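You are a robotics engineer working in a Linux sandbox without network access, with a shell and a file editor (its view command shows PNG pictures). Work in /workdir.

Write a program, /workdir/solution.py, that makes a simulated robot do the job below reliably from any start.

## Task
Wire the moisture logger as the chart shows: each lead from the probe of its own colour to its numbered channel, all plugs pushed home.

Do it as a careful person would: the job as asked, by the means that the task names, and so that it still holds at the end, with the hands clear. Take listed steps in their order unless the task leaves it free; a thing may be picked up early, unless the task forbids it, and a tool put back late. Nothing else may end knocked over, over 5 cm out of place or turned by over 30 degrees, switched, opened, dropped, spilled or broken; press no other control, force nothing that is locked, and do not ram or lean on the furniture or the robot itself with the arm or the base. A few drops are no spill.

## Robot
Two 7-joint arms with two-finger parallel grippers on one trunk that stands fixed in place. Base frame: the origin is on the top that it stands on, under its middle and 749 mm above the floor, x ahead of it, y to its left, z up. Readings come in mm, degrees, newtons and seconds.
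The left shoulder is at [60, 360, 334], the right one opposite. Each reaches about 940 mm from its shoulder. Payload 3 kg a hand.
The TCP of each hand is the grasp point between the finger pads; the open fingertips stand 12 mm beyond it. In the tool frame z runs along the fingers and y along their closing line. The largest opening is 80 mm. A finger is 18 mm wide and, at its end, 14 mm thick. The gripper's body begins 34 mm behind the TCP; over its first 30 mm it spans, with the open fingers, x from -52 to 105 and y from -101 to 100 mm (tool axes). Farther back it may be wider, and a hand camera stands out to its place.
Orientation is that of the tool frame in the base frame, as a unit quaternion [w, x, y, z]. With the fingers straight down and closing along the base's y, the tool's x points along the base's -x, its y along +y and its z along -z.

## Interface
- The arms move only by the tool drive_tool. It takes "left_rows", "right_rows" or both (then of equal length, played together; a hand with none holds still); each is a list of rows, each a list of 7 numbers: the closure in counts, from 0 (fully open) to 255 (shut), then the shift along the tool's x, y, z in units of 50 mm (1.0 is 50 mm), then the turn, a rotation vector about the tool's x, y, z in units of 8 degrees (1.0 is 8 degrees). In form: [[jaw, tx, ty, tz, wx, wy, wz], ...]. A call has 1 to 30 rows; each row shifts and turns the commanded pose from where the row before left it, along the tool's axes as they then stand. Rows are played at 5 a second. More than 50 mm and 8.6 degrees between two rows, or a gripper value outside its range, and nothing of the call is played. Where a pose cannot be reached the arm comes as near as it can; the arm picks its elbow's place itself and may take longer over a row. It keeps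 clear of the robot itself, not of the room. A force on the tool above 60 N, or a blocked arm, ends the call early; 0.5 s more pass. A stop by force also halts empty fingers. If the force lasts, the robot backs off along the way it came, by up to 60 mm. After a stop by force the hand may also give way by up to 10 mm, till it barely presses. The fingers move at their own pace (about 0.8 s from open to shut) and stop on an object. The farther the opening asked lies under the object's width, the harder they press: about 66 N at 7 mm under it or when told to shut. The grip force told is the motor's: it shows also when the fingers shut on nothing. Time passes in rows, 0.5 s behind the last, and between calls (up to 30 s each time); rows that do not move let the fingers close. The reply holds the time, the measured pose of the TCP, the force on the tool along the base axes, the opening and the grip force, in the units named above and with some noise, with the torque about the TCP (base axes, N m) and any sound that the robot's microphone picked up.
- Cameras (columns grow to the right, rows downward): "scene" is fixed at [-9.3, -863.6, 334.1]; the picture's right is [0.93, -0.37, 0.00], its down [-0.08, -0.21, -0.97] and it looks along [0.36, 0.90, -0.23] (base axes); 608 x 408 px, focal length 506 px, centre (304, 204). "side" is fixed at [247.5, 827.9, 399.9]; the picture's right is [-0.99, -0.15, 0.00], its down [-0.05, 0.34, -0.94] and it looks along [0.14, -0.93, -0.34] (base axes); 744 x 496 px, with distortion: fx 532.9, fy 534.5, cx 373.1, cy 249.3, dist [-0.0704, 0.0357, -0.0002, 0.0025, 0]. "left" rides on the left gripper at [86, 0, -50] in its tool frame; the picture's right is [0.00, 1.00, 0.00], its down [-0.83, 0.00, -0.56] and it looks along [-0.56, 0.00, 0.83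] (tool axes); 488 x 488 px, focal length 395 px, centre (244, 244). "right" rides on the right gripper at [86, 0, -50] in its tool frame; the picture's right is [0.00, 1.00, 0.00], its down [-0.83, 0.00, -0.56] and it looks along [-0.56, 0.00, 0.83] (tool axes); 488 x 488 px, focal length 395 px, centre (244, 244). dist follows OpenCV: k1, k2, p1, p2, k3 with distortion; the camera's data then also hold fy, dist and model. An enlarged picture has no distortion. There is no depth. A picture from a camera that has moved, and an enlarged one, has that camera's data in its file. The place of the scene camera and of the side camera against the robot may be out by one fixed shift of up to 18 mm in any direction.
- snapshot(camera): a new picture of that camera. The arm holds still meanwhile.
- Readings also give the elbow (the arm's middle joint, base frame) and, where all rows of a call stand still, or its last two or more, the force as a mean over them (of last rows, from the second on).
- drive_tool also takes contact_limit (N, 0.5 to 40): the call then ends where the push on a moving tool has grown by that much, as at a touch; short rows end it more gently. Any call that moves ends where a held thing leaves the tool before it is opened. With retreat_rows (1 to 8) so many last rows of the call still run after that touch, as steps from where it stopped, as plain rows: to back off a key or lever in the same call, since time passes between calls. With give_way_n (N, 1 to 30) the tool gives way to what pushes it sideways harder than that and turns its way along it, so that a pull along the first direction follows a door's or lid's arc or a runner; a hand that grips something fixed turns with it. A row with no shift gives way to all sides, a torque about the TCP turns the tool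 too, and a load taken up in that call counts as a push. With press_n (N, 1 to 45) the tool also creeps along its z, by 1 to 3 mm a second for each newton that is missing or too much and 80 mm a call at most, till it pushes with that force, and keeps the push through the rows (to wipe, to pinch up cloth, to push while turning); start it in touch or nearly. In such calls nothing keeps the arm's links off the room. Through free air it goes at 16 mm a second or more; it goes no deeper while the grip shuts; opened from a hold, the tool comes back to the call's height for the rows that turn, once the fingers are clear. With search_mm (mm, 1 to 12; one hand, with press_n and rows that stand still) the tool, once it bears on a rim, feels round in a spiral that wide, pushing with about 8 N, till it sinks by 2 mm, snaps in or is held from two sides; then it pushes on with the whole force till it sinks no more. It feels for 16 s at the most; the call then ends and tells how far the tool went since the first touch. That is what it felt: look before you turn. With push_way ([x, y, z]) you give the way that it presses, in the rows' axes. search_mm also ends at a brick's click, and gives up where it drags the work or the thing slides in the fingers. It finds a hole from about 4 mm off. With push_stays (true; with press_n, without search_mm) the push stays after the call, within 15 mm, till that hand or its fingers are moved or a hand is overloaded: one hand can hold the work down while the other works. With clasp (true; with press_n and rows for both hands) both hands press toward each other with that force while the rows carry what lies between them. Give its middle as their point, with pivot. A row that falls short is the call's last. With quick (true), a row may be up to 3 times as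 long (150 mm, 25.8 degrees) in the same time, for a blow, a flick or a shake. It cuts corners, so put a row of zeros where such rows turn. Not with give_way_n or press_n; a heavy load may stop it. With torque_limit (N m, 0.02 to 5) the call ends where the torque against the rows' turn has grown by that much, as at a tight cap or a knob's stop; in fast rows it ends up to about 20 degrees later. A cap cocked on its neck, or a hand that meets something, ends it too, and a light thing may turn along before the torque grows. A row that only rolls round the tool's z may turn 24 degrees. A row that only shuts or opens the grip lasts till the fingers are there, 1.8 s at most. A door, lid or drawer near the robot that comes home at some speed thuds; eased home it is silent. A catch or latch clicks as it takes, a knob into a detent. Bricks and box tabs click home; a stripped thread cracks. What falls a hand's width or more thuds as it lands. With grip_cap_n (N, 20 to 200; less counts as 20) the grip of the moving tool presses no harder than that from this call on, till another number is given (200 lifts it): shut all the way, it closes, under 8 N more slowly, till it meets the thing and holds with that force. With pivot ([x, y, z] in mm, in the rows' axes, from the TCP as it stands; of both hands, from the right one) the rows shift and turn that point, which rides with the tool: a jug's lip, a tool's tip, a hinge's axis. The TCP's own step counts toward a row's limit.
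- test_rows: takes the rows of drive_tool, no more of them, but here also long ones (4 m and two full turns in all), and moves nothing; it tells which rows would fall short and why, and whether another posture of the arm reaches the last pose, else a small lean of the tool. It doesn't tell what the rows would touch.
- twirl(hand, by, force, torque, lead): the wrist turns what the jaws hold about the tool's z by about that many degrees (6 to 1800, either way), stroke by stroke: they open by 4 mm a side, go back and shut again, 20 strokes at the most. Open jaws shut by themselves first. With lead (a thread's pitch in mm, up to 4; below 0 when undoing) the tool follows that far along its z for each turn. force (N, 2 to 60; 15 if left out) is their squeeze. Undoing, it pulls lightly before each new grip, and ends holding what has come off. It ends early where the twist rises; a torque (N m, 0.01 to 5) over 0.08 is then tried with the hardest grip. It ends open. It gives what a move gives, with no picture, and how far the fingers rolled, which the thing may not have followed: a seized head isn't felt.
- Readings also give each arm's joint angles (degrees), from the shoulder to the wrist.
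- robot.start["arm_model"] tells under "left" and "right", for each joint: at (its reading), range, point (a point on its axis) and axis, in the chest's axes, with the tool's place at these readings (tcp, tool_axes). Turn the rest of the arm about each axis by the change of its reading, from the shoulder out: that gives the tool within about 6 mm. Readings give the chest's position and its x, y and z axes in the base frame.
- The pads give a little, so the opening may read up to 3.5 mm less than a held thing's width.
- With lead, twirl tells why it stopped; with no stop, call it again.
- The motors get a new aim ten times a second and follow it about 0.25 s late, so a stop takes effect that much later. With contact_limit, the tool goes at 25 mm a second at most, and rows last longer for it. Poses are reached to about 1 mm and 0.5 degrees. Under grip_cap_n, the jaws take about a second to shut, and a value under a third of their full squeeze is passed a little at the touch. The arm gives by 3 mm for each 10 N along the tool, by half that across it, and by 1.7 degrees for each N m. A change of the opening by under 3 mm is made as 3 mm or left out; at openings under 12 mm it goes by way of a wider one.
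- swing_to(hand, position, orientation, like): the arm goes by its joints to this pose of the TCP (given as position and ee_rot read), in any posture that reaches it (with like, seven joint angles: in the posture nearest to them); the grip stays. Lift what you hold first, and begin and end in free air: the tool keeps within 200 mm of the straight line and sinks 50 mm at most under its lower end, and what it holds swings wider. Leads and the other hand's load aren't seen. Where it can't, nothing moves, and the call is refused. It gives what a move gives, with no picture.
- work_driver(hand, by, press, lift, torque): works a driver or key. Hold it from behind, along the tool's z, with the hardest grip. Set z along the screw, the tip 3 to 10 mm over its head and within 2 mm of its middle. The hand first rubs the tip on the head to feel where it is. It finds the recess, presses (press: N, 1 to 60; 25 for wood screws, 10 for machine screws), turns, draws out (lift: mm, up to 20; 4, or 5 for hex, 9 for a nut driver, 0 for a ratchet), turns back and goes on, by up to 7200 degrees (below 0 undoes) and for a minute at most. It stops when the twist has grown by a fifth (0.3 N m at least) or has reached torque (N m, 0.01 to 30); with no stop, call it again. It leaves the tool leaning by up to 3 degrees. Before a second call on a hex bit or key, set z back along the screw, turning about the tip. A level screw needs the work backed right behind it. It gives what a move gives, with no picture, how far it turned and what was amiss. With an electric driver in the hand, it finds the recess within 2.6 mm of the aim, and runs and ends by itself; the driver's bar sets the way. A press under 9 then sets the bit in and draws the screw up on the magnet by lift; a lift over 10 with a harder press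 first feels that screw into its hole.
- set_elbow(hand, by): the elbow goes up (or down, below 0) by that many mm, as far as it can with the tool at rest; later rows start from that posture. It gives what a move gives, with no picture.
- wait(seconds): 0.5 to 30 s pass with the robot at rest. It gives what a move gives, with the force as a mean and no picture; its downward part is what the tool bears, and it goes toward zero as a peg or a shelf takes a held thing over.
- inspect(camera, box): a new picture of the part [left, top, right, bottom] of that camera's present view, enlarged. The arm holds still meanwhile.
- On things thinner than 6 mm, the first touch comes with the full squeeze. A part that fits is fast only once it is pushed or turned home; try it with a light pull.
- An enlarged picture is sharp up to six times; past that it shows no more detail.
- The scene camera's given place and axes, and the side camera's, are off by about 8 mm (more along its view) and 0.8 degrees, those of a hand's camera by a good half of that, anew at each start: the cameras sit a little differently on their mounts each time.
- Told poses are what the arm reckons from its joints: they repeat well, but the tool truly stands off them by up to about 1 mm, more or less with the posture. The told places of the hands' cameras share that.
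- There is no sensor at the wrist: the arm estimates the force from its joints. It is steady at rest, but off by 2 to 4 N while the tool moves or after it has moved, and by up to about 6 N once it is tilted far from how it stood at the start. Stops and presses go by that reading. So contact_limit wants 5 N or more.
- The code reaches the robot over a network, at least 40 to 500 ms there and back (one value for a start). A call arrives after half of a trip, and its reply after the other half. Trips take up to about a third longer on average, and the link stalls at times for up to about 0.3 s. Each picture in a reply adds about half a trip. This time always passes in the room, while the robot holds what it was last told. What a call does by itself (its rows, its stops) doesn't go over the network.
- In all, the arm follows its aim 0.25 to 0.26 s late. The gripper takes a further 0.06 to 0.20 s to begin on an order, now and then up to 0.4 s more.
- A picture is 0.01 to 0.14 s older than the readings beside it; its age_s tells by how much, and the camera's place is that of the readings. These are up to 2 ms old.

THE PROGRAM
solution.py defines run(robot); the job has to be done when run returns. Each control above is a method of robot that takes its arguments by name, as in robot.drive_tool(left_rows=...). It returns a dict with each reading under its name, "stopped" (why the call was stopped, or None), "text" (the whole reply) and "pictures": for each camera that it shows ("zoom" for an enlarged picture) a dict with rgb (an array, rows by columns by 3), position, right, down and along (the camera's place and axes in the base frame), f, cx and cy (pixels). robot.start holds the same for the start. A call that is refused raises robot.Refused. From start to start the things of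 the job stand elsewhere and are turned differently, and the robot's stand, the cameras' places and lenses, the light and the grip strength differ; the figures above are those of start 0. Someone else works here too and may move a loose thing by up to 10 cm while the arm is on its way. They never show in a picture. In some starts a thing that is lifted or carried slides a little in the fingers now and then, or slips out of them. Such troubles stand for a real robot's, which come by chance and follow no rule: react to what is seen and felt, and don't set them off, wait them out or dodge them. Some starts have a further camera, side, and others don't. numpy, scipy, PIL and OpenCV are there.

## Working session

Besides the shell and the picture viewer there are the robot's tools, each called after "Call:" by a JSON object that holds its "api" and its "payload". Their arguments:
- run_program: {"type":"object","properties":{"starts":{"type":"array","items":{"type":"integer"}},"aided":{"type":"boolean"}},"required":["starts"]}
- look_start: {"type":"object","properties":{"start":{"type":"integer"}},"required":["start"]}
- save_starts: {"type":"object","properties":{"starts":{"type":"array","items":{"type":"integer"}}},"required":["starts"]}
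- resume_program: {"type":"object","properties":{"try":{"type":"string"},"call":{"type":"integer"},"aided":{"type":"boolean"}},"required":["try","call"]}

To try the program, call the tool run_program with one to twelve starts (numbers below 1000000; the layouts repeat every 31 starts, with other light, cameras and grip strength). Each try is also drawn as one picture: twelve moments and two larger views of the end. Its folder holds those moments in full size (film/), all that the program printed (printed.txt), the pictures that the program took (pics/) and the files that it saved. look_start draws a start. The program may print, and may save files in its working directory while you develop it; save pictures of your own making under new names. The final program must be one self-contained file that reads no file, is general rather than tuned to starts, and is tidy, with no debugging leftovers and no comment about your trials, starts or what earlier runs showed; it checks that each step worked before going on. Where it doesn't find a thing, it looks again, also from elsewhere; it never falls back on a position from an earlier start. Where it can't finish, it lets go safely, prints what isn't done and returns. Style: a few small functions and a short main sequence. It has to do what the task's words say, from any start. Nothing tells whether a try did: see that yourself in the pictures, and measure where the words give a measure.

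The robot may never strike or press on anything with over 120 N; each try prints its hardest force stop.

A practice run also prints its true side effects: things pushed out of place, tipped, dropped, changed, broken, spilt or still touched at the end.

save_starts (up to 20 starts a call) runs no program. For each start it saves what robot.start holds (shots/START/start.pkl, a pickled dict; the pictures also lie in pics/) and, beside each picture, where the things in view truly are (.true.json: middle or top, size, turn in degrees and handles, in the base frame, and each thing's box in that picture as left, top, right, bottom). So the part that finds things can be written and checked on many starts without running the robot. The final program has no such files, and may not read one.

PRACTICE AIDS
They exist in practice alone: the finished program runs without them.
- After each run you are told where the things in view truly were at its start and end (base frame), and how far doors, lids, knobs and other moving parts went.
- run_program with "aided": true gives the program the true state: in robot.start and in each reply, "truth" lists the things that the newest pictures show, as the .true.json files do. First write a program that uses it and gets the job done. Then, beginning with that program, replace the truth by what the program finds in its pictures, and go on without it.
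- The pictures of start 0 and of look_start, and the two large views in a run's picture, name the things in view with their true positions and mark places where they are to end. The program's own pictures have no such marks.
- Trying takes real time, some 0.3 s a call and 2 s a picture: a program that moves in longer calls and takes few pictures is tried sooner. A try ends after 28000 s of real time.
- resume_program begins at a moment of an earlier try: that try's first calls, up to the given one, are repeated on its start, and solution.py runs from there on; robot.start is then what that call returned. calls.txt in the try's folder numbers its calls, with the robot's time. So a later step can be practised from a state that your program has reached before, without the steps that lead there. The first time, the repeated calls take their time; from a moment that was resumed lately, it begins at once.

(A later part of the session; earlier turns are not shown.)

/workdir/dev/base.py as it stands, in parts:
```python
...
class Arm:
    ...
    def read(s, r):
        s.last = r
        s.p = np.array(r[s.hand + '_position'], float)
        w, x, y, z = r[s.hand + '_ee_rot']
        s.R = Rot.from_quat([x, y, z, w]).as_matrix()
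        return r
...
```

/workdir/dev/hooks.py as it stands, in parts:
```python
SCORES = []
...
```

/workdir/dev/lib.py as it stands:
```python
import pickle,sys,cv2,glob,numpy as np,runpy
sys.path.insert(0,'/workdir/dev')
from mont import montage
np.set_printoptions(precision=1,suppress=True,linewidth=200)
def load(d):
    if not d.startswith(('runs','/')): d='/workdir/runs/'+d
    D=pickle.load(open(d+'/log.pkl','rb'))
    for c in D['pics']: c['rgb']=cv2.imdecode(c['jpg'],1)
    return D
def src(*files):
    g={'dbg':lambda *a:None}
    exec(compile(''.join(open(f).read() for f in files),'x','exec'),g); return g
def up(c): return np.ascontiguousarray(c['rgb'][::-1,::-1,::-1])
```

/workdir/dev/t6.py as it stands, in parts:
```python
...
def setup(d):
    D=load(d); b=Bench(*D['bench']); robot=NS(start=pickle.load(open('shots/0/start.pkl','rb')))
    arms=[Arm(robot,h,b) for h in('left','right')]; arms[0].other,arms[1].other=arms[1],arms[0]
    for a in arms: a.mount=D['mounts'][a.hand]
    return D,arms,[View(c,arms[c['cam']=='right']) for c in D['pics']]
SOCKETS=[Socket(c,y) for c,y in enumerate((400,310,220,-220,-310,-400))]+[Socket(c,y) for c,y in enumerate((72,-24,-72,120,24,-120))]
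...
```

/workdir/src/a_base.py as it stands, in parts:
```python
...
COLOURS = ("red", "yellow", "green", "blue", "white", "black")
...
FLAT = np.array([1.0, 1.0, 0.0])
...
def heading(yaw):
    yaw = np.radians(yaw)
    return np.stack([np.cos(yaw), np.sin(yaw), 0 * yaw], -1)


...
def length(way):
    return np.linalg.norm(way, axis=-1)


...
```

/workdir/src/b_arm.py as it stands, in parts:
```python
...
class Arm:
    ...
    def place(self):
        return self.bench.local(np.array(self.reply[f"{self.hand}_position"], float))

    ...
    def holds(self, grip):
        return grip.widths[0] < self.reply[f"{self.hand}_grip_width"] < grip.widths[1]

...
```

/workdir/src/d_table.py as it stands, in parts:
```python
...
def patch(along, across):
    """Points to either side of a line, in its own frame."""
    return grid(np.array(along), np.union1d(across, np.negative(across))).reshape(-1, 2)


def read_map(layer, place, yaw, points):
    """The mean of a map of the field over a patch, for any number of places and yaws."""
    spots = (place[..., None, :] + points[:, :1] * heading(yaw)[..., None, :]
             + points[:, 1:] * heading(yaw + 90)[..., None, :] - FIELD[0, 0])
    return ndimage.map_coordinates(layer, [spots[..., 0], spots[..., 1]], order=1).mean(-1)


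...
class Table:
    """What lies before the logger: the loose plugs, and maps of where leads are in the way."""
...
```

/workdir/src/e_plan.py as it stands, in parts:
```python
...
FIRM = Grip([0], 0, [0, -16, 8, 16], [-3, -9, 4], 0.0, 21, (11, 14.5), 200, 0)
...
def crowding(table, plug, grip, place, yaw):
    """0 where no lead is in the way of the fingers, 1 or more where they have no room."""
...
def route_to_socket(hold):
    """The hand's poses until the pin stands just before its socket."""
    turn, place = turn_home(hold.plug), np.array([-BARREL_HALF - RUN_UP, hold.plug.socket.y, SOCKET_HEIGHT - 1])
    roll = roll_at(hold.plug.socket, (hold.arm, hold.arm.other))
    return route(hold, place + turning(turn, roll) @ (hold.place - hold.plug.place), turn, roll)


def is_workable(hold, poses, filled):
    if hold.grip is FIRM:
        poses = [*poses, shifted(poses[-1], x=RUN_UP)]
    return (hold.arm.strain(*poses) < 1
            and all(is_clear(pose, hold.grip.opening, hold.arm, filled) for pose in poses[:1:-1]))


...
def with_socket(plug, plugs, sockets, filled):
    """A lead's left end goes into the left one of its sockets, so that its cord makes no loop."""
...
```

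```bash
cd /workdir && cat src/c_rig.py; ls dev; cat dev/build.sh dev/sum.py dev/maps.py dev/t6.py dev/log.sh; nproc; free -g
```

```text
# ---------------------------------------------------------------- logger, probes and chart

Socket = namedtuple("Socket", "colour y")


def find_probe_row(views):
    """A rough bench frame (base origin and yaw) from the row of the four gaudy probes, or None."""
    points = grid(np.arange(-200, 1000, 3), np.arange(-800, 800, 3), 58)
    hues = ((0, 12, 0.55), (47, 13, 0.65), (138, 30, 0.4), (222, 20, 0.45))
    blobs = [[] for _ in hues]
    for view in views:
        rgb = np.nan_to_num(view.sample(view.arm.bench.local(points)))
        hue, saturation, value = cv2.split(cv2.cvtColor(rgb, cv2.COLOR_RGB2HSV))
        for found, (middle, spread, least) in zip(blobs, hues):
            mask = (abs(wrap(hue - middle)) < spread) & (saturation > least) & (value > 45)
            labels, count = ndimage.label(ndimage.distance_transform_edt(ndimage.binary_fill_holes(mask)) > 4)
            found += [points[labels == k + 1].mean(0) for k in range(count)]
    best, least_bend = None, 25.0
    for four in map(np.array, itertools.product(*blobs)):
        middle = four.mean(0)
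        _, (_, bend, _), (way, _, _) = np.linalg.svd(four - middle)
        along = np.sort((four - middle) @ way)
        gaps = np.diff(along)
        if gaps.min() > 60 and 350 < gaps.max() < 520 and bend < least_bend:
            inward = np.cross(way, UP) * np.sign(np.cross(way, UP) @ middle)
            logger = middle + way * (along[gaps.argmax()] + gaps.max() / 2)
            best, least_bend = (logger - 16 * inward - 63 * UP, yaw_of(inward)), bend
    return best


def find_holes(view, left, right, leeway, count):
    """The clearest holes in a stretch of the sockets' plane, from left to right, or None."""
    points = grid(0, np.arange(right, left, 0.5), SOCKET_HEIGHT + np.arange(-leeway - 7, leeway + 7, 0.5))
    shade = np.log(np.nan_to_num(view.sample(points)).sum(-1) + 20)
    ring = disc(10) - np.pad(disc(8), 2)
    contrast = cv2.erode(cv2.dilate(shade, disc(2)), ring, borderValue=0) - cv2.dilate(shade, disc(3))
    labels, found = ndimage.label(contrast > 0.25)
    blobs = [np.where(labels == k + 1, contrast - 0.25, 0) for k in range(found)]
    holes = [np.tensordot(blob, points, 2) / blob.sum() for blob in sorted(blobs, key=np.sum)[-count:]]
    return np.array(sorted(holes, key=lambda hole: -hole[1])) if found >= count else None


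def sight_channels(view):
    """Where the logger's six sockets are in the picture, or None."""
    holes = find_holes(view, 165, -165, 30, 6)
    if holes is None or abs(np.diff(holes, 2, axis=0)).max() > 3:
        return None
    return view.project(holes)


def adjust(arms, sightings):
    """Fit the bench frame and both cameras' mounts to all sightings of the logger's sockets."""
    bench = arms[0].bench

    def misfit(guess):
        bench.set(guess[:3], guess[3])
        arms[0].mount, arms[1].mount = guess[4:].reshape(2, 6)
        errors = [view.project(grid(0, CHANNEL_PLACES, SOCKET_HEIGHT)) - seen for view, seen in sightings]
        return np.append(errors, [arm.mount / [8, 8, 10, 1, 1, 1] for arm in arms])

    misfit(least_squares(misfit, np.r_[bench.origin, bench.yaw, arms[0].mount, arms[1].mount]).x)


def name_colours(samples):
    """Which colour each of six samples is, given that every colour occurs once."""
    tints = np.log(np.array(samples) + 8.0)
    return linear_sum_assignment(length((tints - tints.mean(0))[:, None] - (TINTS - TINTS.mean(0))) ** 2)[1]


def glyphs(shade):
    """The box and the size-free shape of every printed character in a grey picture."""
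    ink = 1 - shade / cv2.morphologyEx(shade + 1, cv2.MORPH_CLOSE, disc(12))
    boxes = ndimage.find_objects(ndimage.label(ink > 0.35)[0])
    return [(box, cv2.resize(ink[box] / ink[box].max(), (12, 20), interpolation=cv2.INTER_AREA).ravel())
            for box in boxes if ink[box].shape[0] > 16 and 5 < ink[box].shape[1] < ink[box].shape[0]]


def read_chart(chart, logger):
    """For each colour the logger's socket that bears the number printed in that colour's row, or None."""
    numbers = []
    for place in CHANNEL_PLACES:
        label = logger.sample(grid(0, place - np.arange(-14, 14, 0.6), SOCKET_HEIGHT + np.arange(37, 8, -0.6)))
        numbers += [shape for _, shape in glyphs(np.nan_to_num(label).mean(-1).T)]
    rgb = chart.rgb[::-1, ::-1].astype(np.float32)
    shade = rgb.mean(-1)
    labels, _ = ndimage.label(shade > 0.8 * np.median(shade[180:330, 150:340]))
    sheet = ndimage.binary_fill_holes(labels == np.bincount(labels[180:330, 150:340].ravel()).argmax())
    rows = []
    for (down, across), shape in glyphs(shade):
        row = (down.start + down.stop) // 2
        if sheet[down, across].all():
            left, right = np.flatnonzero(sheet[row])[[0, -1]]
            swatch = int(left + 0.085 * (right - left))
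            if across.start > left + 0.8 * (right - left):
                rows.append((rgb[row - 4:row + 5, swatch - 4:swatch + 5].mean((0, 1)), shape))
    if len(rows) < 6 or len(numbers) != 6:
        return None
    swatches, shapes = map(np.array, zip(*rows[-6:]))
    unlikeness = 1 - np.corrcoef(shapes, numbers)[:6, 6:]
    chosen = linear_sum_assignment(unlikeness)
    dbg('chart', unlikeness[chosen].max(), np.sort(unlikeness.ravel())[6])
    return dict(zip(name_colours(swatches), CHANNEL_PLACES[chosen[1]])) if unlikeness[chosen].max() < 0.35 else None


def locate_logger(arms):
    """Set the bench frame roughly, looking in ever more directions until the probes are seen."""
    views = []
    for arm in arms:
        arm.move((arm.place * FLAT + 420 * UP, arm.axes))
    for yaw, lean in ((10, -18), (0, -34), (45, -10), (-20, 0)):
        for arm in sorted(arms, key=lambda arm: arm.side * arm.place[1]):
            views.append(arm.look_from(np.array([340.0, arm.side * 200, 450]), tool_axes(arm.side * yaw, lean)))
        row = find_probe_row(views)
        if row:
            arms[0].bench.set(*row)
            return True
    return False


def find_sockets(arms, distance):
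    """Calibrate on the logger's sockets, then find the probes and read the chart: all twelve sockets, or None."""
    sightings, charts = [], []
    for arm in arms:
        for nearer, yaw, lean in ((0, 0, 18), (10, -35, 12), (60, 0, 25), (50, 0, -8), (10, 35, 12)):
            view = arm.look(SOCKET_HEIGHT * UP, distance - nearer, arm.side * yaw, lean)
            seen = sight_channels(view)
            if seen is not None:
                sightings.append((view, seen))
                adjust(arms, sightings)
        dbg(arm.hand, len(sightings), arm.mount, arm.bench.origin, round(arm.bench.yaw, 1))
        if sum(view.arm is arm for view, _ in sightings) < 3:
            return None
        charts.append(arm.look([190, 0, 215], distance + 130, 0, 28))
    rows = [look_with_either(arm, [0, arm.side * 310, SOCKET_HEIGHT], distance - 70, 0, 8) for arm in arms[::-1]]
    probes = [find_holes(view, y + 140, y - 140, 4, 3) for view, y in zip(rows, (-310, 310))]
    readings = (read_chart(chart, view) for chart in charts for view, _ in sightings)
    channels = next(filter(None, readings), None)
    if channels is None or any(holes is None for holes in probes):
        return None
    tops = [np.nanmean(view.sample(hole + grid(np.arange(12, 30), np.arange(-9, 10), 20)), (0, 1))
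            / np.median(view.rgb[:150], (0, 1)) * 120 for view, holes in zip(rows, probes) for hole in holes]
    return ([Socket(colour, hole[1]) for colour, hole in zip(name_colours(tops), np.vstack(probes))]
            + [Socket(colour, y) for colour, y in channels.items()])
M0.pkl
M1.pkl
ba.py
ba2.py
base.py
build.sh
check.py
collect.py
draw.py
ed.py
end.py
exp.py
exp2.py
harness.py
hooks.py
layouts.py
lib.py
log.sh
m1.py
m2.py
m3.py
maps.py
mont.py
mos.py
old_base.py
show.py
sol_011.py
sol_015.py
src_011
stops.py
sum.py
t1.py
t2.py
t3.py
t4.py
t5.py
t6.py
t7.py
#!/bin/sh
# build.sh [seed]: dev build; with a seed also a dry run on a fake robot
cd /workdir
cat src/*.py dev/harness.py dev/draw.py dev/hooks.py > solution.py
python3 dev/check.py $1
import sys,glob,re
from collections import Counter
T=Counter()
for f in sorted(glob.glob(f'/workdir/runs/{sys.argv[1]}_*/out.txt'),key=lambda f:int(re.search(r'start(\d+)',f)[1])):
    txt=open(f).read(); seq=[]
    for blk in txt.split(']  close ')[1:]:
        head=blk.split('\n')[0]; body=blk.split('] plan')[0]; g=re.search(r'FIRM|SIDES|ENDS|CORD',head)[0][0]
        col=head.split()[2]; col='k' if col=='black' else col[0]; s=int(head.split()[-1]); col=col.upper() if abs(s)>200 else col
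        if 'NOT READY' in body: o='n'
        elif re.search(r'push .*True',body): o='+' if not re.search(r'push .*False',body) else '2'
        elif 'push' in body: o='P'
        elif 'back from' in body: o='B'
        elif 'laid True' in body: o=''
        elif re.search(r'laid False.* -?0\.\d\n',body): o='d'
        elif 'laid False' in body: o='c'
        else: o='x'
        seq.append(col+(g if g!='F' else '')+o); T[g+o]+=1
    print(re.search(r'start(\d+)',f)[1],'undone',txt.count('Not done'),'idle',len(re.findall(r'plan \d+ \d+ None',txt)),'plans',txt.count('] plan'),'gone',txt.count('GONE'),':',*seq)
print(sorted(T.items()))
from lib import *
# maps.py scale RUN:call,call ...
ims=[];lab=[]
for a in sys.argv[2:]:
    d,cs=a.split(':'); fs={int(f[-8:-4]):f for f in glob.glob(f'runs/{d}/map_*.jpg')}
    for c in cs.split(','):
        k=min(fs,key=lambda k:abs(k-int(c))); ims.append(cv2.imread(fs[k])[:420,70:-70]); lab.append(f'{d}:{k}')
montage(ims,2 if len(ims)>1 else 1,'v/a.png',float(sys.argv[1]),lab)
from lib import *
import time
from types import SimpleNamespace as NS
G=src(*sorted(glob.glob('src/*.py')),'dev/harness.py','dev/draw.py','dev/hooks.py'); G['SPY']=NS(n=0,t=0); G['dbg']=print; globals().update(G)
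def setup(d):
    D=load(d); b=Bench(*D['bench']); robot=NS(start=pickle.load(open('shots/0/start.pkl','rb')))
    arms=[Arm(robot,h,b) for h in('left','right')]; arms[0].other,arms[1].other=arms[1],arms[0]
    for a in arms: a.mount=D['mounts'][a.hand]
    return D,arms,[View(c,arms[c['cam']=='right']) for c in D['pics']]
SOCKETS=[Socket(c,y) for c,y in enumerate((400,310,220,-220,-310,-400))]+[Socket(c,y) for c,y in enumerate((72,-24,-72,120,24,-120))]
if __name__=='__main__':
  import os
  for d in sys.argv[1:]:
    D,arms,V=setup(d); T=Table([v for v in V if v.picture['tag'] in('top','first')],[]); t=time.time(); os.chdir('/tmp')
    next(plans(T,T.plugs,arms,SOCKETS,{},[])); print(d,time.time()-t)
    for p in T.plugs: dbg_plan('',T,[],next(plans(T,[p],arms,SOCKETS,{},[]),None))
    os.chdir('/workdir')
#!/bin/sh
# compact log: one line per action
grep -v "\] plan.*sock" /workdir/runs/$1/out.txt | sed -E 's/^\[[0-9]+ [0-9]+s p[0-9]+\]   /@/; s/ +/ /g; s/\[ /[/g; s/ \]/]/g; s/ close//; s/lean //; s/flip //; s/cost //; s/BY_//; s/True/ok/g; s/False/NO/g' | tr '\n' '~' | sed 's/~@/ /g' | tr '~' '\n'
2
               total        used        free      shared  buff/cache   available
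Mem:               3           0           3           0           0           3
Swap:              0           0           0
```

```bash
cd /workdir && cat dev/harness.py dev/draw.py dev/hooks.py; python3 dev/sum.py 015; ls; ls tries | tail -20
```

```text
# ---- development harness
import sys, pickle, time
_run = run
LOG = []
TAG = ['']
class _Spy:
    def __init__(s, robot): s._r = robot; s.start = robot.start; s.Refused = robot.Refused; s.n = 0; s.t = 0; s.truth = robot.start.get('truth'); s.f = open('trace.txt', 'w', buffering=1)
    def __getattr__(s, name):
        def call(**kw):
            s.n += 1
            who = '/'.join(f.f_code.co_name for f in _frames())
            try: r = getattr(s._r, name)(**kw)
            except s.Refused as e:
                print(s.n, name, who, 'REFUSED', e, file=s.f); raise
            s.t = r.get('t', s.t); s.truth = r.get('truth', s.truth)
            h = kw.get('hand') or ('left' if 'left_rows' in kw else 'right' if 'right_rows' in kw else None)
            extra = [l[:230] for l in r['text'].split('\n') if not l.startswith(('left_', 'right_', 'chest', 't:', 'left joints', 'right joints'))]
            for c in r['pictures'].values():
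                LOG.append(dict(c, cam=kw.get('camera'), who=who, tag=TAG[0], truth=r.get('truth'), call=s.n)); extra = ['pic %d' % (len(LOG) - 1)]
            st = ' '.join('%s=%s' % (k[:5], r[h + '_' + k]) for k in ('position', 'ft_force', 'grip_width', 'joint angles')).replace(', ', ',') if h and 't' in r else ''
            if name != 'wait': print(s.n, s.t, name, h, who, st, *extra, file=s.f)
            return r
        return call
def _frames():
    f = sys._getframe(2); out = []
    while f and f.f_code.co_name != 'run': out.append(f); f = f.f_back
    return out[::-1]
def dbg(*a):
    print('[%d %.0fs p%d]' % (SPY.n, SPY.t, len(LOG) - 1), *a)
def run(robot):
    global SPY
    real = sys.stdout; sys.stdout = open('out.txt', 'w', buffering=1); np.set_printoptions(precision=1, suppress=True, linewidth=200)
    SPY = _Spy(robot); t = time.time()
    try: _run(SPY)
    finally:
        print('real %.0f s, cpu %.0f s' % (time.time() - t, time.process_time()))
        for c in LOG: c['jpg'] = cv2.imencode('.jpg', c.pop('rgb'), [cv2.IMWRITE_JPEG_QUALITY, 97, cv2.IMWRITE_JPEG_SAMPLING_FACTOR, cv2.IMWRITE_JPEG_SAMPLING_FACTOR_444])[1]
        pickle.dump(dict(pics=LOG, **KEEP), open('log.pkl', 'wb')); sys.stdout = real
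KEEP = {}
def draw_table(T, filled, scores, cords=False):
    im = np.ascontiguousarray(np.clip(tint_map(T.views, filled) * 130 + 128, 0, 255).astype(np.uint8)[::-1, ::-1, ::-1])
    for p, s in scores:
        if s > 0.5:
            cv2.line(im, _px(p.place), _px(p.place + 47 * heading(p.yaw)), (255, 0, 255), 1); cv2.circle(im, _px(p.place), 2, (255, 0, 255), -1)
            cv2.putText(im, '%s%.2f' % ('rygbwk'[p.colour], s), _px(p.place + [-22, 15, 0]), 0, 0.4, (255, 255, 0), 1)
    for p in T.plugs if cords else []:
        for _, q, _ in T.trace_cord(p): cv2.circle(im, _px(q), 1, (255, 255, 0) if p.yaw > 0 else (255, 0, 255), -1)
    return im
def _px(p): return int(round(FIELD[-1, -1, 1] - p[1])), int(round(FIELD[-1, -1, 0] - p[0]))

SCORES = []
import os
def dbg_score(p, s): SCORES.append((p, s))
def dbg_snap(arm, do=True): do and arm.robot.snapshot(camera=arm.hand)
def dbg_plan(tag, table, filled, plan):
    im = draw_table(table, filled, SCORES[:]); SCORES.clear()
    KEEP.setdefault('tables', {})[SPY.n] = dict(views=[i for v in table.views for i, c in enumerate(LOG) if c['position'] is v.picture['position']], filled=[tuple(s) for s in filled])
    if plan:
        h, goal, s = plan[0], plan[1][-1], plan[0].plug.socket
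        name = [k for k in ('FIRM', 'BY_SIDES', 'BY_ENDS', 'BY_CORD') if globals()[k] is h.grip][0]
        dbg(tag, len(filled), len(table.plugs), COLOURS[h.plug.colour], '(%.0f,%.0f,%.0f)' % (*h.plug.place[:2], h.plug.yaw), name, h.behind or '', h.arm.hand, 'lean', h.lean, 'flip', h.flip, 'cost %.1f' % h.cost, '-> (%.0f,%.0f)' % tuple(goal[0][:2]), 'sock %.0f' % s.y)
        for (p, A), col in ((pose_of(h), (0, 255, 255)), (goal, (0, 128, 255))):
            for k in (-1, 1):
                cv2.polylines(im, [np.array([_px(p + A[:, 0] * u + A[:, 1] * k * (h.grip.opening / 2 + v)) for u, v in ((-9, 0), (9, 0), (9, 14), (-9, 14))])], True, col, 1)
    else: dbg(tag, len(filled), len(table.plugs), None)
    cv2.imwrite('map_%04d.jpg' % SPY.n, im)
def dbg_end(arms, sockets):
    seen = {}
    for arm, y in ((arms[0], 310), (arms[0], 0), (arms[1], -310)):
        TAG[0] = 'end'; look_with_either(arm, [-45., y, 48], 300, 0, -20)
        for t in SPY.truth or []:
            if 'plug' in t['name']: seen[tuple(t['centre'])] = t['name'][:3], arms[0].bench.local(np.array(t['centre'])).round().astype(int).tolist()
    dbg('END', str(sorted(seen.values(), key=lambda s: -s[1][1])).replace(' ', '').replace("'", ''))
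0 undone 4 idle 0 plans 36 gone 0 : gEx GE GP REx wP W2 gC G2 g2 RS rP rE RCx b2 wE w2 RCc RP BEc RSc BS B2 rEx YS RE R2 rEc rE KE KP KE KS K2
1 undone 1 idle 0 plans 36 gone 0 : GE G+ wE b+ R+ gE g2 BE w2 k+ rE r2 K2 W+ Y+ BC BEn BEn BEn yE yE y+ BC BC BS BS BS BE BE BE BS BSn BSn BSn BCx BE BP
2 undone 1 idle 0 plans 36 gone 0 : GE GE gEd R+ WE W+ GS GC wEx b+ wC GE GS G+ rE r+ yS y+ gEx Y+ wEd wS gP k+ K+ BEn BE BS B+ gP gEx gSc gP wE wS w+ gS
4 undone 2 idle 0 plans 36 gone 0 : gE gEn gE w+ G+ WE WEn WE rEc WSn WSn WEn YEn YS YE Y2 y+ BE WE r2 RE b2 k+ RP W2 gS gC g+ R2 KE KB BC BB KS KB KC KE KB KS KB BS
6 undone 0 idle 0 plans 33 gone 0 : GE rE gE W+ G+ R+ w+ BE b+ rE r+ KCn KC k+ gE gP gS g+ y+ BE BS B+ KEx KS KP K+ YC YE YE Y+
7 undone 0 idle 0 plans 26 gone 0 : GE wE gE w+ g+ WE W+ RE b+ G+ r+ B+ K+ R+ YE YE YS Y+ yE y+ kC kE kP kS kE k+
8 undone 0 idle 0 plans 24 gone 0 : g+ GEc G+ RE R+ WE WE W+ b+ B+ rEx wE w+ rEd y+ rSc Kn KE K+ YE YE YE Y+ r+ k+
9 undone 3 idle 0 plans 36 gone 0 : GE rE wE G2 RS gE R2 kE K+ BE BS BE BS BE BE r+ k+ BEc WS wEx YE YEn YEc Yn Yn Yn YSn YSn YSn YEn YEn YSn wSn wSn wSn bEn bEn bE b+ BSc gEx gS g+ W+ wE w2 BC
10 undone 4 idle 0 plans 36 gone 0 : GEc r+ R+ wE gEn gEn gEn B+ Kn Kn KSn Y+ wE w2 KEn KEn KEn bE bE b+ yE k+ Kn Kn Kn KSn KSn KSn KCn KCn KCn yE yS yE yC y+ KEn KEn KEn KCc Kn Kn Kn KSn KSn KSn KEn KE Kn Kn Kn KCn KCn KSn gEn gEn gEn KEn KE KSn KSn KSn Kn Kn Kn
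11 undone 1 idle 6 plans 29 gone 0 : GE RE R+ YE gEc GP WE rE b2 G+ r2 YE Y2 wEc wE B2 g+ Wn W+ y+ wE K+ wS w+
12 undone 1 idle 6 plans 30 gone 0 : w+ W+ GE gE gE R2 gS gCc gP G2 B2 b+ YE YE YS Y+ yE rE r+ y2 k2 KEx KE K2
13 undone 0 idle 0 plans 29 gone 0 : WE GE G+ w+ W+ R+ gE rE r+ gS gE kE b+ kEn kE kS kS k+ KE K+ YS YE YE Y+ y+ BE g2 BE BS B+
[('C', 14), ('Cc', 3), ('Cn', 6), ('Cx', 2), ('E', 111), ('Ec', 9), ('Ed', 3), ('En', 28), ('Ex', 11), ('F+', 95), ('F2', 32), ('FB', 5), ('FP', 15), ('Fn', 19), ('S', 39), ('Sc', 4), ('Sn', 23)]
dev
pics
runs
shots
solution.py
src
start0
vls: cannot access 'tries': No such file or directory
```

```bash
cd /workdir && ls runs | tail -14; python3 dev/maps.py 0.85 015_start0_aided:0 015_start1_aided:0 015_start2_aided:0 015_start4_aided:0 015_start9_aided:0 015_start11_aided:0 2>&1 | tail -3
```

```text
014_start8
014_start9
015_start0
015_start1
015_start10
015_start11
015_start12
015_start13
015_start2
015_start4
015_start6
015_start7
015_start8
015_start9
  File "/workdir/dev/maps.py", line 7, in <module>
    k=min(fs,key=lambda k:abs(k-int(c))); ims.append(cv2.imread(fs[k])[:420,70:-70]); lab.append(f'{d}:{k}')
ValueError: min() iterable argument is empty
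```

```bash
cd /workdir && python3 dev/maps.py 0.9 015_start0:0 015_start1:0 015_start2:0 015_start4:0 015_start9:0 015_start11:0 2>&1 | tail -3
```

```text
(no output)
```

View /workdir/v/a.png

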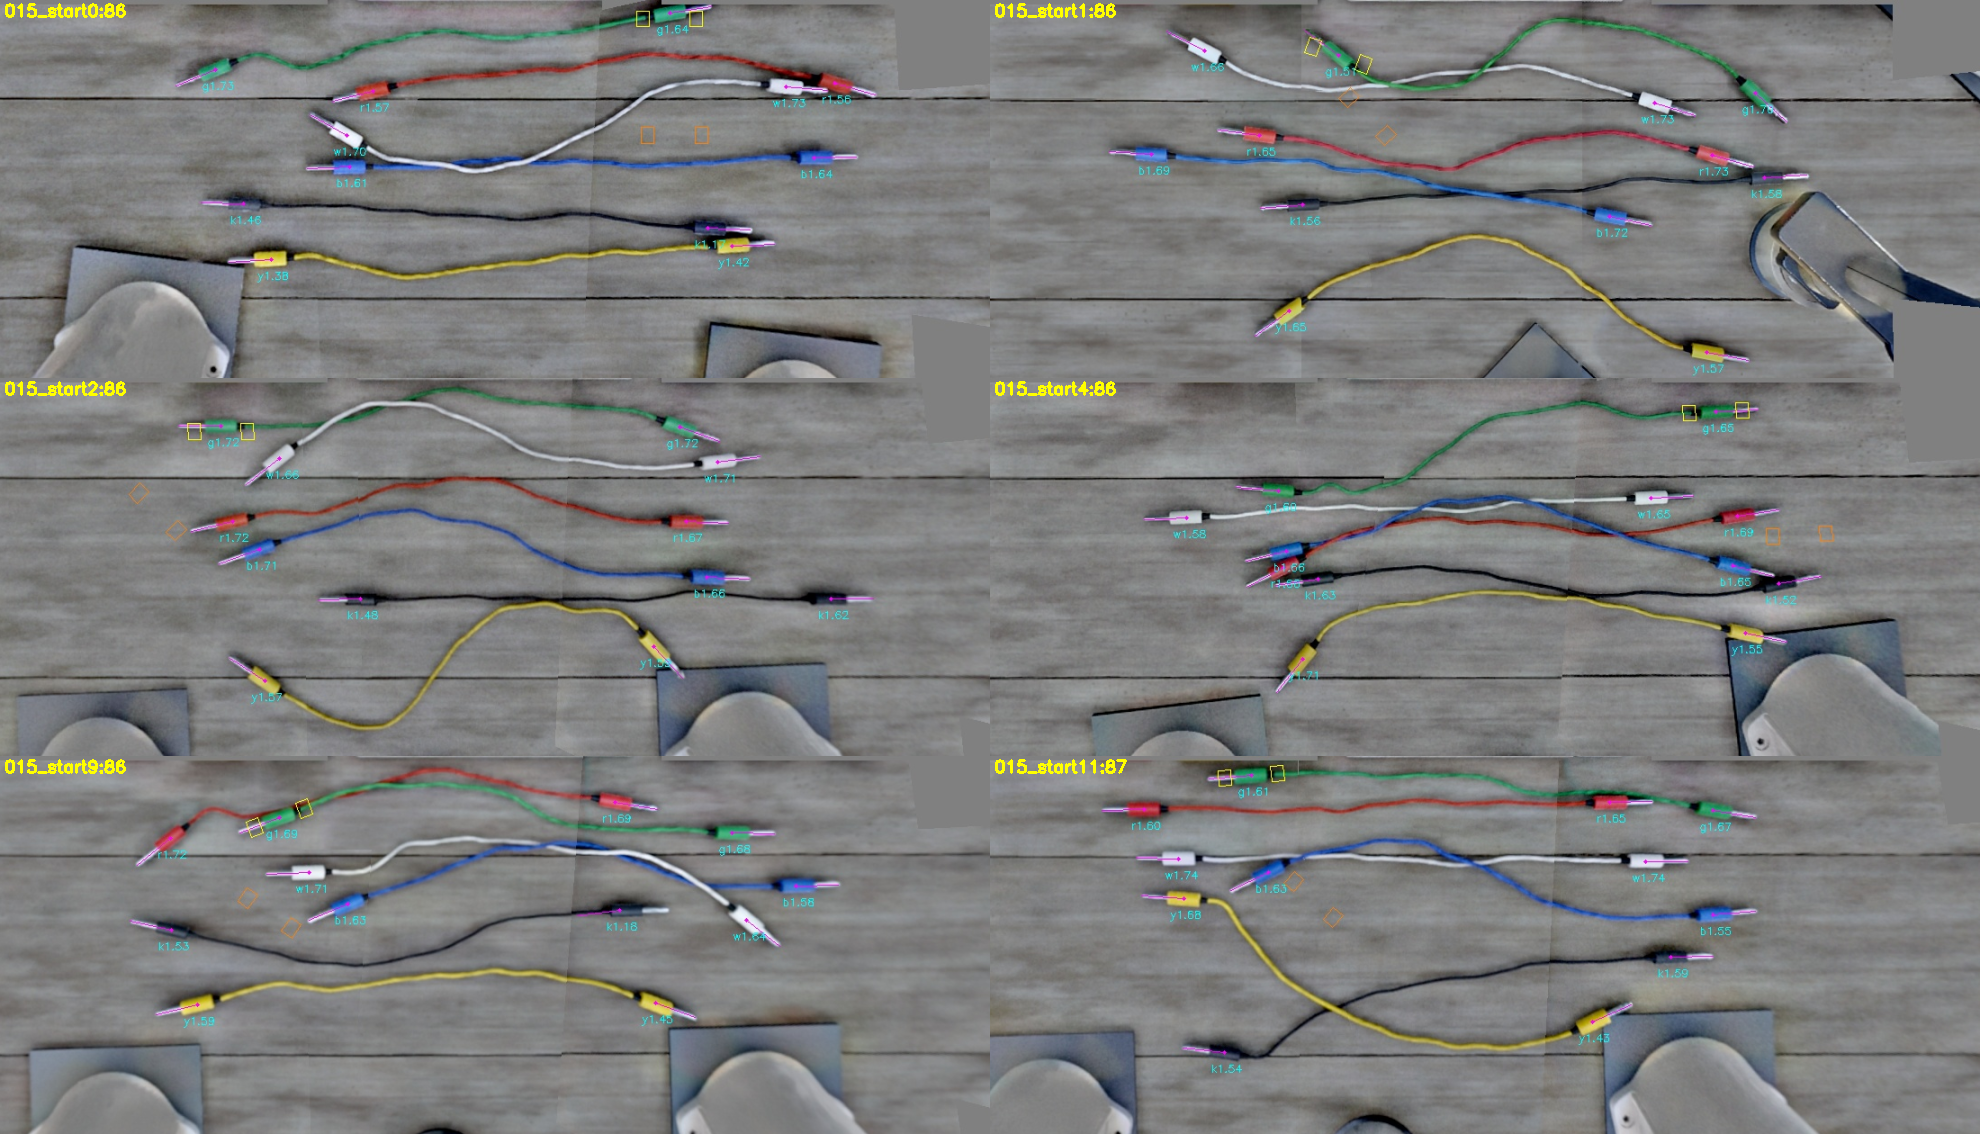

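```bash
cd /workdir && sh dev/log.sh 015_start1 | grep -v "^\[[0-9]* [0-9]*s p[0-9]*\] \(left\|right\|chart\)" | cut -c1-190 | tail -18
```

```text
[624 1199s p122] 11 1 blue (-278,-238,-150) CORD 75 right 0 0 3.9 -> (-300,-98) sock -219 took [0. 0. 0.5] 3.1 laid ok [0.1 0.2 0.3] 3.1
[677 1403s p135] 11 1 blue (-308,-104,126) CORD 285 right 0 180 6.2 -> (-148,203) sock -219 took [-0.1 0.1 7.9] 3.3 laid ok [0.6 -0.6 0.7] 3.3
[716 1502s p144] 11 1 blue (-257,-92,-127) SIDES right 0 0 3.3 -> (-280,-50) sock -219 took [0.7 0.1 0.6] 12.8 laid ok [-0.4 0.4 0.] 12.8
[741 1550s p149] 11 1 blue (-273,-54,-111) SIDES right 0 0 3.5 -> (-310,-20) sock -219 took [0. 0.2 0.5] 12.8 laid ok [-0.1 0.2 -0.3] 12.5
[766 1599s p154] 11 1 blue (-308,-28,-129) SIDES right 34 180 3.7 -> (-265,-50) sock -219 took [-0. 0.8 0.4] 13.0 laid ok [0.4 -1.1 -0.4] 13.0
[791 1646s p159] 11 1 blue (-264,-50,-128) ENDS right 18 0 2.7 -> (-310,-50) sock -219 took [0.5 -0. 0.5] 32.8 laid ok [-0.1 -0.1 -0.5] 32.8
[816 1689s p164] 11 1 blue (-314,-53,-133) ENDS right 0 180 3.1 -> (-310,10) sock -219 took [-0.2 -0.3 1.6] 32.8 laid ok [0.2 0.2 -0.6] 32.8
[841 1733s p169] 11 1 blue (-313,-2,-135) ENDS right 18 0 3.0 -> (-265,-20) sock -219 took [0.4 1.2 1.] 32.8 laid ok [-0. -1.2 -1.1] 32.8
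[866 1779s p174] 11 1 blue (-263,-22,-103) SIDES right 0 0 3.8 -> (-301,17) sock -219 took [0.3 0.5 0.4] 12.5 laid ok [-0.3 -0.1 -0.4] 12.5
[891 1829s p179] 11 1 blue (-304,0,-70) SIDES right 0 0 4.1 -> (-253,18) sock -219 NOT READY
[894 1835s p179] 11 1 blue (-304,0,-70) SIDES right 0 180 4.1 -> (-257,15) sock -219 NOT READY
[896 1840s p179] 11 1 blue (-304,0,-70) SIDES right 16 180 4.3 -> (-257,15) sock -219 NOT READY
[911 1857s p183] 11 1 blue (-304,0,-71) CORD 45 right 0 0 4.1 -> (-264,53) sock -219 took [0.4 0. 4.7] 0.0
[935 1898s p188] 11 1 blue (-296,1,-67) ENDS right 0 180 2.8 -> (-235,10) sock -219 took [0.1 0. 1.8] 32.8 laid ok [-0. 0.3 -1.1] 32.8
[960 1944s p193] 11 1 blue (-239,11,-31) FIRM right 8 180 0.3 -> (-59,-219) sock -219 took [0.2 0.4 0.2] 13.0 push [-26.7 -0. 2.5] NO push [-25.8 -0.6 2.1] NO back from [-59.2 -218.9 56.4] l
[997 2035s p200] END [(red,[-6,400,48]),(yel,[-6,310,48]),(gre,[-7,220,48]),(blu,[-7,120,48]),(red,[-7,72,48]),(whi,[-6,24,48]),(blu,[-228,0,7]),(yel,[-6,-24,48]),(gre,[-6,-72,48]),(bla,[-6,
Not done: the blue lead is not in its probe.
real 2291 s, cpu 216 s
```

```bash
cd /workdir && python3 dev/maps.py 0.9 015_start1:624,716,766,816,866,960 2>&1 | tail -3
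```

```text
(no output)
```

View /workdir/v/a.png

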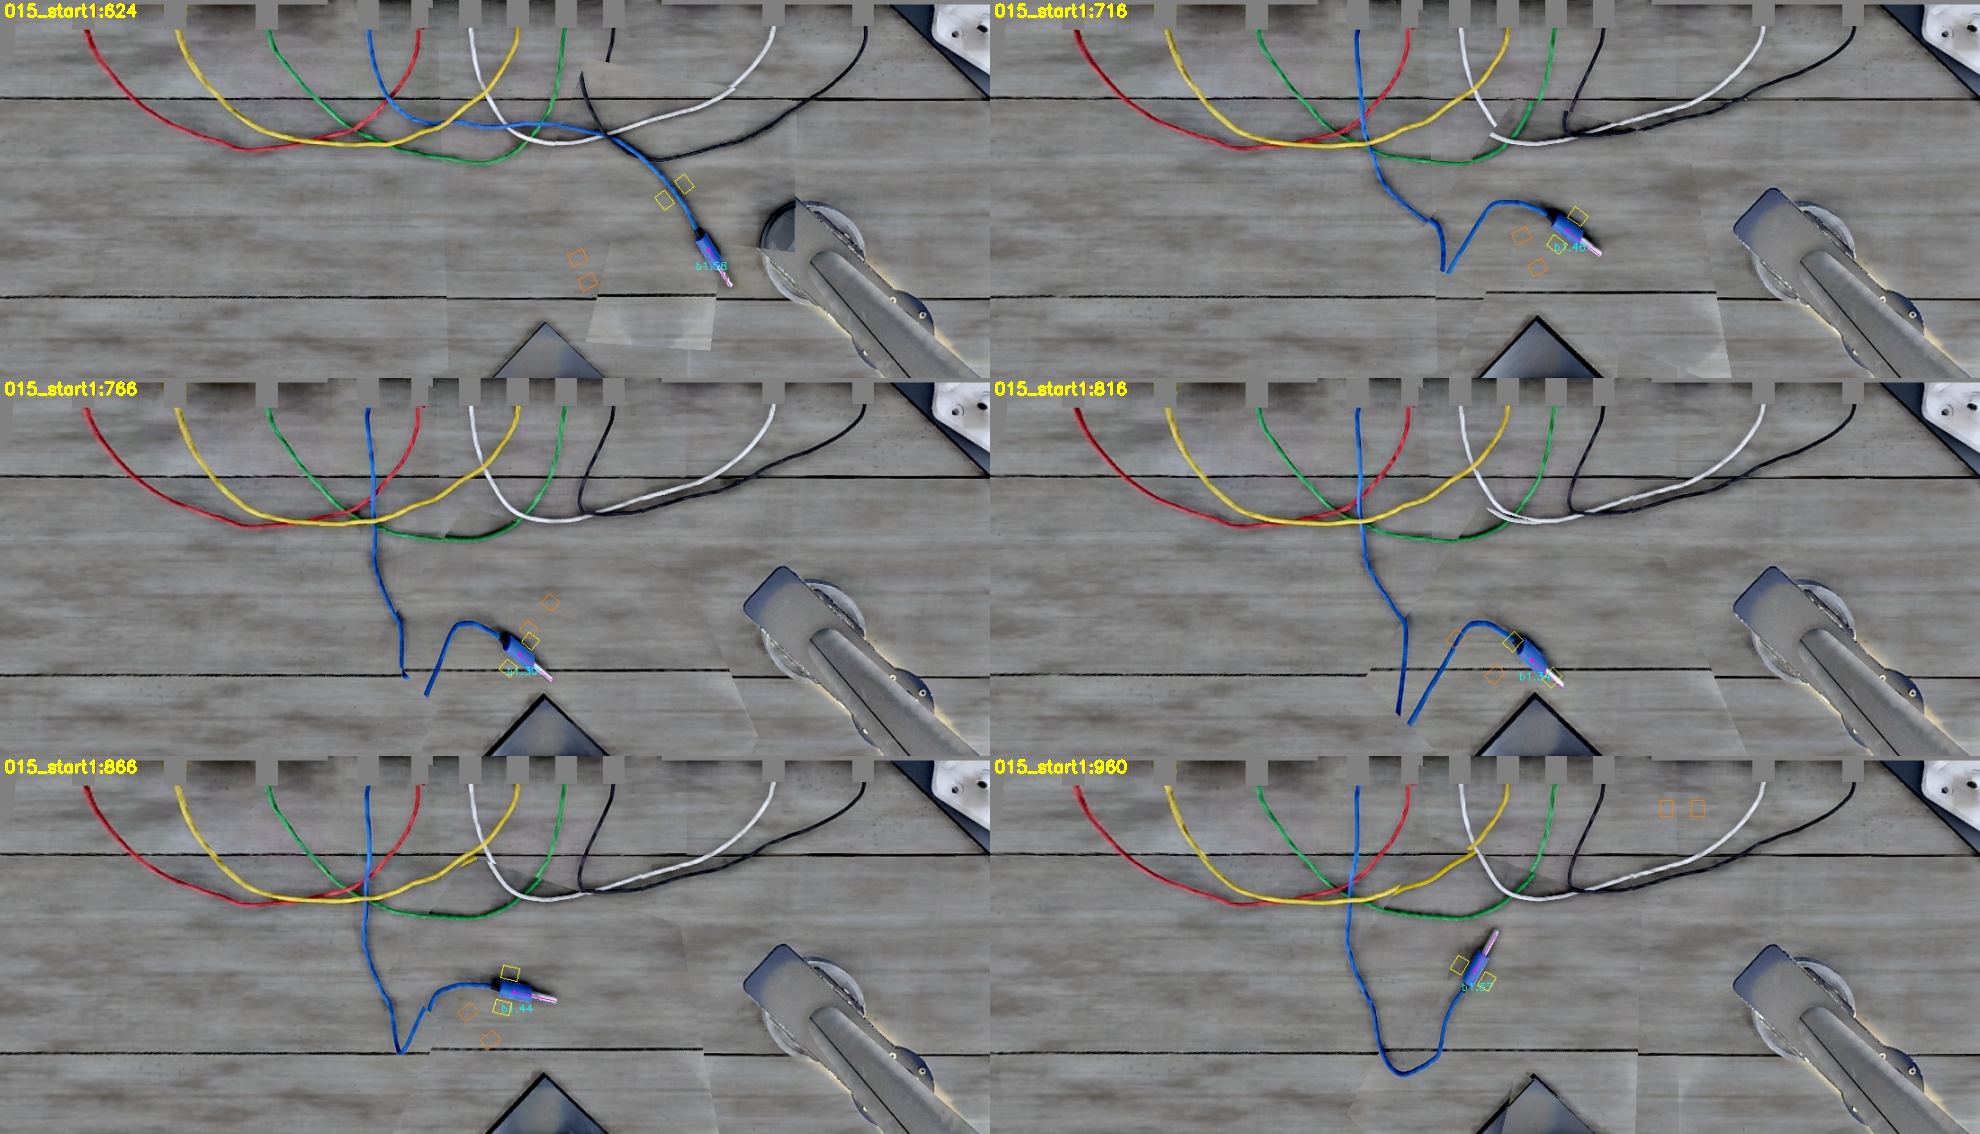

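```bash
cd /workdir && cat dev/lib.py dev/t7.py; cat > dev/t8.py <<'E'
from t6 import *
import re
# why no FIRM at each close look that chose a relocation
from collections import Counter
C=Counter()
for d in sys.argv[1:]:
    D,arms,V=setup(d)
    for m in re.finditer(r'\[(\d+) \S+ \S+\]  close \d+ \d+ (\w+) \((-?\d+),(-?\d+),(-?\d+)\) (\w+)',open(f'runs/{d}/out.txt').read()):
        if m[6]=='FIRM': continue
        t=D['tables'][int(m[1])]; filled=[min(SOCKETS,key=lambda s:abs(s.y-f[1])) for f in t['filled']]
        T=Table([V[i] for i in t['views']],filled); SCORES.clear()
        p=min([p for p in T.plugs if COLOURS[p.colour]==m[2]],key=lambda p:length(p.place[:2]-[int(m[3]),int(m[4])]))
        p=with_socket(p,T.plugs,SOCKETS,filled)
        cr=min(crowding(T,p,FIRM,(p.place+s*heading(p.yaw))*FLAT,p.yaw) for s in FIRM.shifts)
        sweep = patch(range(-10, 11, 2), np.arange(FIRM.widths[1] / 2 + 3, FIRM.opening / 2 + 15))
        who=[ 'rygbwk'[c] for c in range(6) if read_map((T.layers[c]>0.7).astype('f'),p.place-3*heading(p.yaw),p.yaw,sweep)>0.01]
        hs=[h for h in holds(T,p,arms,filled) if h.grip is FIRM]
        ok=[h for h in hs if is_workable(h,route_to_socket(h),filled)]
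        why='crowd' if cr>=1 else ('near' if p.place[0]>-112 else 'reach') if not hs else 'route' if not ok else 'cost'
        C[why]+=1
        print(d[9:],m[1],m[2][:3],m[3],m[4],m[5],m[6][3],why,'%.1f'%cr,''.join(who),end=' | ')
    print()
print(C)
E
cd /workdir && PYTHONPATH=dev python3 dev/t8.py 015_start1 015_start2 015_start7 015_start13 015_start9
```

```text
import pickle,sys,cv2,glob,numpy as np,runpy
sys.path.insert(0,'/workdir/dev')
from mont import montage
np.set_printoptions(precision=1,suppress=True,linewidth=200)
def load(d):
    if not d.startswith(('runs','/')): d='/workdir/runs/'+d
    D=pickle.load(open(d+'/log.pkl','rb'))
    for c in D['pics']: c['rgb']=cv2.imdecode(c['jpg'],1)
    return D
def src(*files):
    g={'dbg':lambda *a:None}
    exec(compile(''.join(open(f).read() for f in files),'x','exec'),g); return g
def up(c): return np.ascontiguousarray(c['rgb'][::-1,::-1,::-1])
from t6 import *
import os
for d in sys.argv[1:]:
    D,arms,V=setup(d); T=Table([v for v in V if v.picture['tag'] in('top','first')],[]); print(d)
    for p in T.plugs:
        t=time.time(); r=next(plans(T,[p],arms,SOCKETS,{},[]),None)
        print('%s(%.0f,%.0f,%.0f)'%('rygbwk'[p.colour],*p.place[:2],p.yaw), r and '%s %s %d %d %.1f'%('FSEC'[[FIRM,BY_SIDES,BY_ENDS,BY_CORD].index(r[0].grip)],r[0].arm.hand[0],r[0].lean,r[0].flip,r[0].cost),'%.0fs'%(time.time()-t),end='; ')
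    print()Traceback (most recent call last):
  File "/workdir/dev/t8.py", line 1, in <module>
    from t6 import *
  File "/workdir/dev/t6.py", line 1, in <module>
    from lib import *
  File "/workdir/dev/lib.py", line 1, in <module>
    import pickle,sys,cv2,glob,numpy as np,runpy
ModuleNotFoundError: No module named 'cv2'
```

```bash
cd /workdir && time python3 dev/t8.py 015_start1 015_start2 015_start7 015_start13 015_start9
```

```text
1 90 gre -63 161 53 E near 0.0  | 1 142 whi -60 313 64 E near 0.4 k | 1 221 gre -103 -206 -75 E crowd 12.8 wk | 1 277 blu -253 -195 -111 E crowd 2.4 k | 1 361 red -182 -25 -86 E crowd 6.6 gwk | 1 503 blu -251 -266 -142 C reach 0.4  | 1 528 blu -278 -238 -149 E reach 0.0  | 1 530 blu -278 -238 -149 E reach 0.0  | 1 532 blu -278 -238 -149 E reach 0.0  | 1 547 yel -330 -50 -95 E crowd 6.5 yk | 1 572 yel -287 -27 -66 E crowd 2.4 yk | 1 624 blu -278 -238 -150 C reach 0.4 k | 1 677 blu -308 -104 126 C route 0.2 k | 1 716 blu -257 -92 -127 S crowd 3.6 bk | 1 741 blu -273 -54 -111 S crowd 4.6 bk | 1 766 blu -308 -28 -129 S crowd 2.2 bk | 1 791 blu -264 -50 -128 E crowd 2.4 bk | 1 816 blu -314 -53 -133 E crowd 3.3 bk | 1 841 blu -313 -2 -135 E crowd 1.9 bk | 1 866 blu -263 -22 -103 S crowd 3.5 bk | 1 891 blu -304 0 -70 S crowd 4.4 bk | 1 894 blu -304 0 -70 S crowd 4.4 bk | 1 896 blu -304 0 -70 S crowd 4.4 bk | 1 911 blu -304 0 -71 C crowd 4.2 bk | 1 935 blu -296 1 -67 E crowd 3.0 bk | 
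2 90 gre -54 303 90 E near 0.3 k | 2 116 gre -145 375 53 E crowd 1.3 k | 2 141 gre -72 -46 -72 E crowd 2.4 wk | 2 194 whi -93 -247 -86 E near 0.4 k | 2 246 gre -184 428 63 S crowd 1.6 k | 2 271 gre -149 401 35 C crowd 2.8 gk | 2 296 whi -101 113 79 E near 0.2 k | 2 347 whi -101 115 78 C near 0.8 k | 2 373 gre -209 412 28 E crowd 3.6 gk | 2 398 gre -176 369 14 S crowd 1.8 gk | 2 451 red -159 -23 -89 E crowd 3.7 w | 2 503 yel -300 -188 -134 S crowd 1.3 k | 2 555 gre -200 -2 -45 E crowd 7.2 ybwk | 2 608 whi -208 70 67 E crowd 1.8 k | 2 634 whi -191 34 45 S crowd 1.8 bk | 2 751 blu -227 -251 -86 E crowd 1.8 k | 2 754 blu -227 -251 -86 E crowd 1.8 k | 2 778 blu -146 -233 -38 S crowd 2.7 bk | 2 866 gre -138 -3 -11 E crowd 8.8 ygwk | 2 890 gre -133 4 0 S crowd 4.2 wk | 2 951 whi -154 44 70 E crowd 9.2 gk | 2 976 whi -226 105 82 S crowd 1.2 k | 2 1028 gre -200 15 110 S cost 0.1  | 
7 90 gre -67 164 100 E near 0.0  | 7 115 whi -110 242 48 E route 1.0 k | 7 141 gre -69 -325 -106 E near 0.1  | 7 220 whi -125 -214 -86 E crowd 6.3 rk | 7 272 red -156 171 109 E crowd 4.8 bk | 7 461 yel -272 363 94 E crowd 3.7 yk | 7 486 yel -297 312 53 E crowd 5.3 ywk | 7 511 yel -282 253 28 S crowd 2.9 yk | 7 564 yel -284 -95 -109 E crowd 2.2 k | 7 616 bla -321 -278 -105 C crowd 2.2 k | 7 641 bla -163 -175 -130 E crowd 2.6 wk | 7 702 bla -278 -60 -169 S cost 0.0  | 7 727 bla -236 -28 125 E cost 0.4 k | 
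13 91 whi -13 -285 -81 E near 0.3  | 13 116 gre -61 334 112 E near 0.0  | 13 252 gre -128 -217 -81 E crowd 5.7 wk | 13 277 red -132 -38 -80 E crowd 3.5 gwk | 13 329 gre -156 -218 -78 S crowd 1.9 k | 13 354 gre -252 -147 -62 E crowd 2.9 gk | 13 380 bla -235 293 78 E crowd 1.4 k | 13 432 bla -263 303 84 E crowd 4.4 k | 13 435 bla -263 303 84 E crowd 4.4 k | 13 459 bla -266 255 47 S crowd 1.8 k | 13 484 bla -238 224 -158 S cost 0.4 k | 13 537 bla -190 -220 -74 E crowd 2.2 k | 13 590 yel -325 291 81 S crowd 8.6 yk | 13 615 yel -284 250 80 E crowd 4.4 yk | 13 640 yel -233 217 36 E crowd 1.9 yk | 13 720 blu -242 -288 -115 E reach 0.3 k | 13 775 blu -254 -142 -55 E crowd 3.1 bk | 13 800 blu -230 -129 -42 S crowd 1.5 bk | 
9 90 gre -69 239 111 E near 0.3 r | 9 115 red -51 -135 -100 E near 0.6 g | 9 140 whi -131 207 92 E crowd 1.2 k | 9 197 red -88 378 158 S crowd 1.6 w | 9 222 gre -71 -209 -83 E near 0.0  | 9 279 bla -174 -150 -86 E crowd 1.6 k | 9 332 blu -151 -336 -98 E crowd 2.5 k | 9 358 blu -163 -337 -83 S crowd 1.5 k | 9 383 blu -136 -267 -26 E crowd 3.3 bk | 9 408 blu -162 -133 -9 S crowd 1.8 bk | 9 433 blu -146 -78 -2 E crowd 4.2 bk | 9 458 blu -171 -132 -5 E route 0.0 bk | 9 537 blu -127 -117 22 E crowd 6.4 gbwk | 9 564 whi -182 -294 -116 S route 0.0  | 9 590 whi -134 191 83 E crowd 4.5 rgk | 9 614 yel -279 332 106 E crowd 3.4 yk | 9 639 yel -297 285 108 E cost 0.9 k | 9 642 yel -297 285 108 E cost 0.9 k | 9 714 yel -297 285 107 S cost 0.1  | 9 718 yel -297 285 107 S cost 0.1  | 9 722 yel -297 285 107 S cost 0.1  | 9 753 yel -297 285 109 E cost 0.0  | 9 755 yel -297 285 109 E cost 0.0  | 9 757 yel -297 285 109 S cost 0.0  | 9 775 whi -133 184 86 S crowd 2.5 rg | 9 777 whi -133 184 86 S crowd 2.5 rg | 9 779 whi -133 184 86 S crowd 2.5 rg | 9 808 blu -165 154 107 E crowd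 3.9 rk | 9 812 blu -165 154 107 E crowd 3.9 rk | 9 816 blu -165 154 107 E crowd 3.9 rk | 9 870 blu -150 -106 40 S crowd 7.1 gbwk | 9 897 gre -172 -162 -122 E crowd 10.9 bwk | 9 921 gre -175 -178 -118 S crowd 10.9 bwk | 9 1002 whi -147 115 125 E cost 0.9 k | 9 1057 blu -124 -101 49 C crowd 5.2 bk | 
Counter({'crowd': 78, 'near': 13, 'cost': 13, 'reach': 6, 'route': 4})
real	1m7.981s
user	1m8.527s
sys	0m0.898s
```

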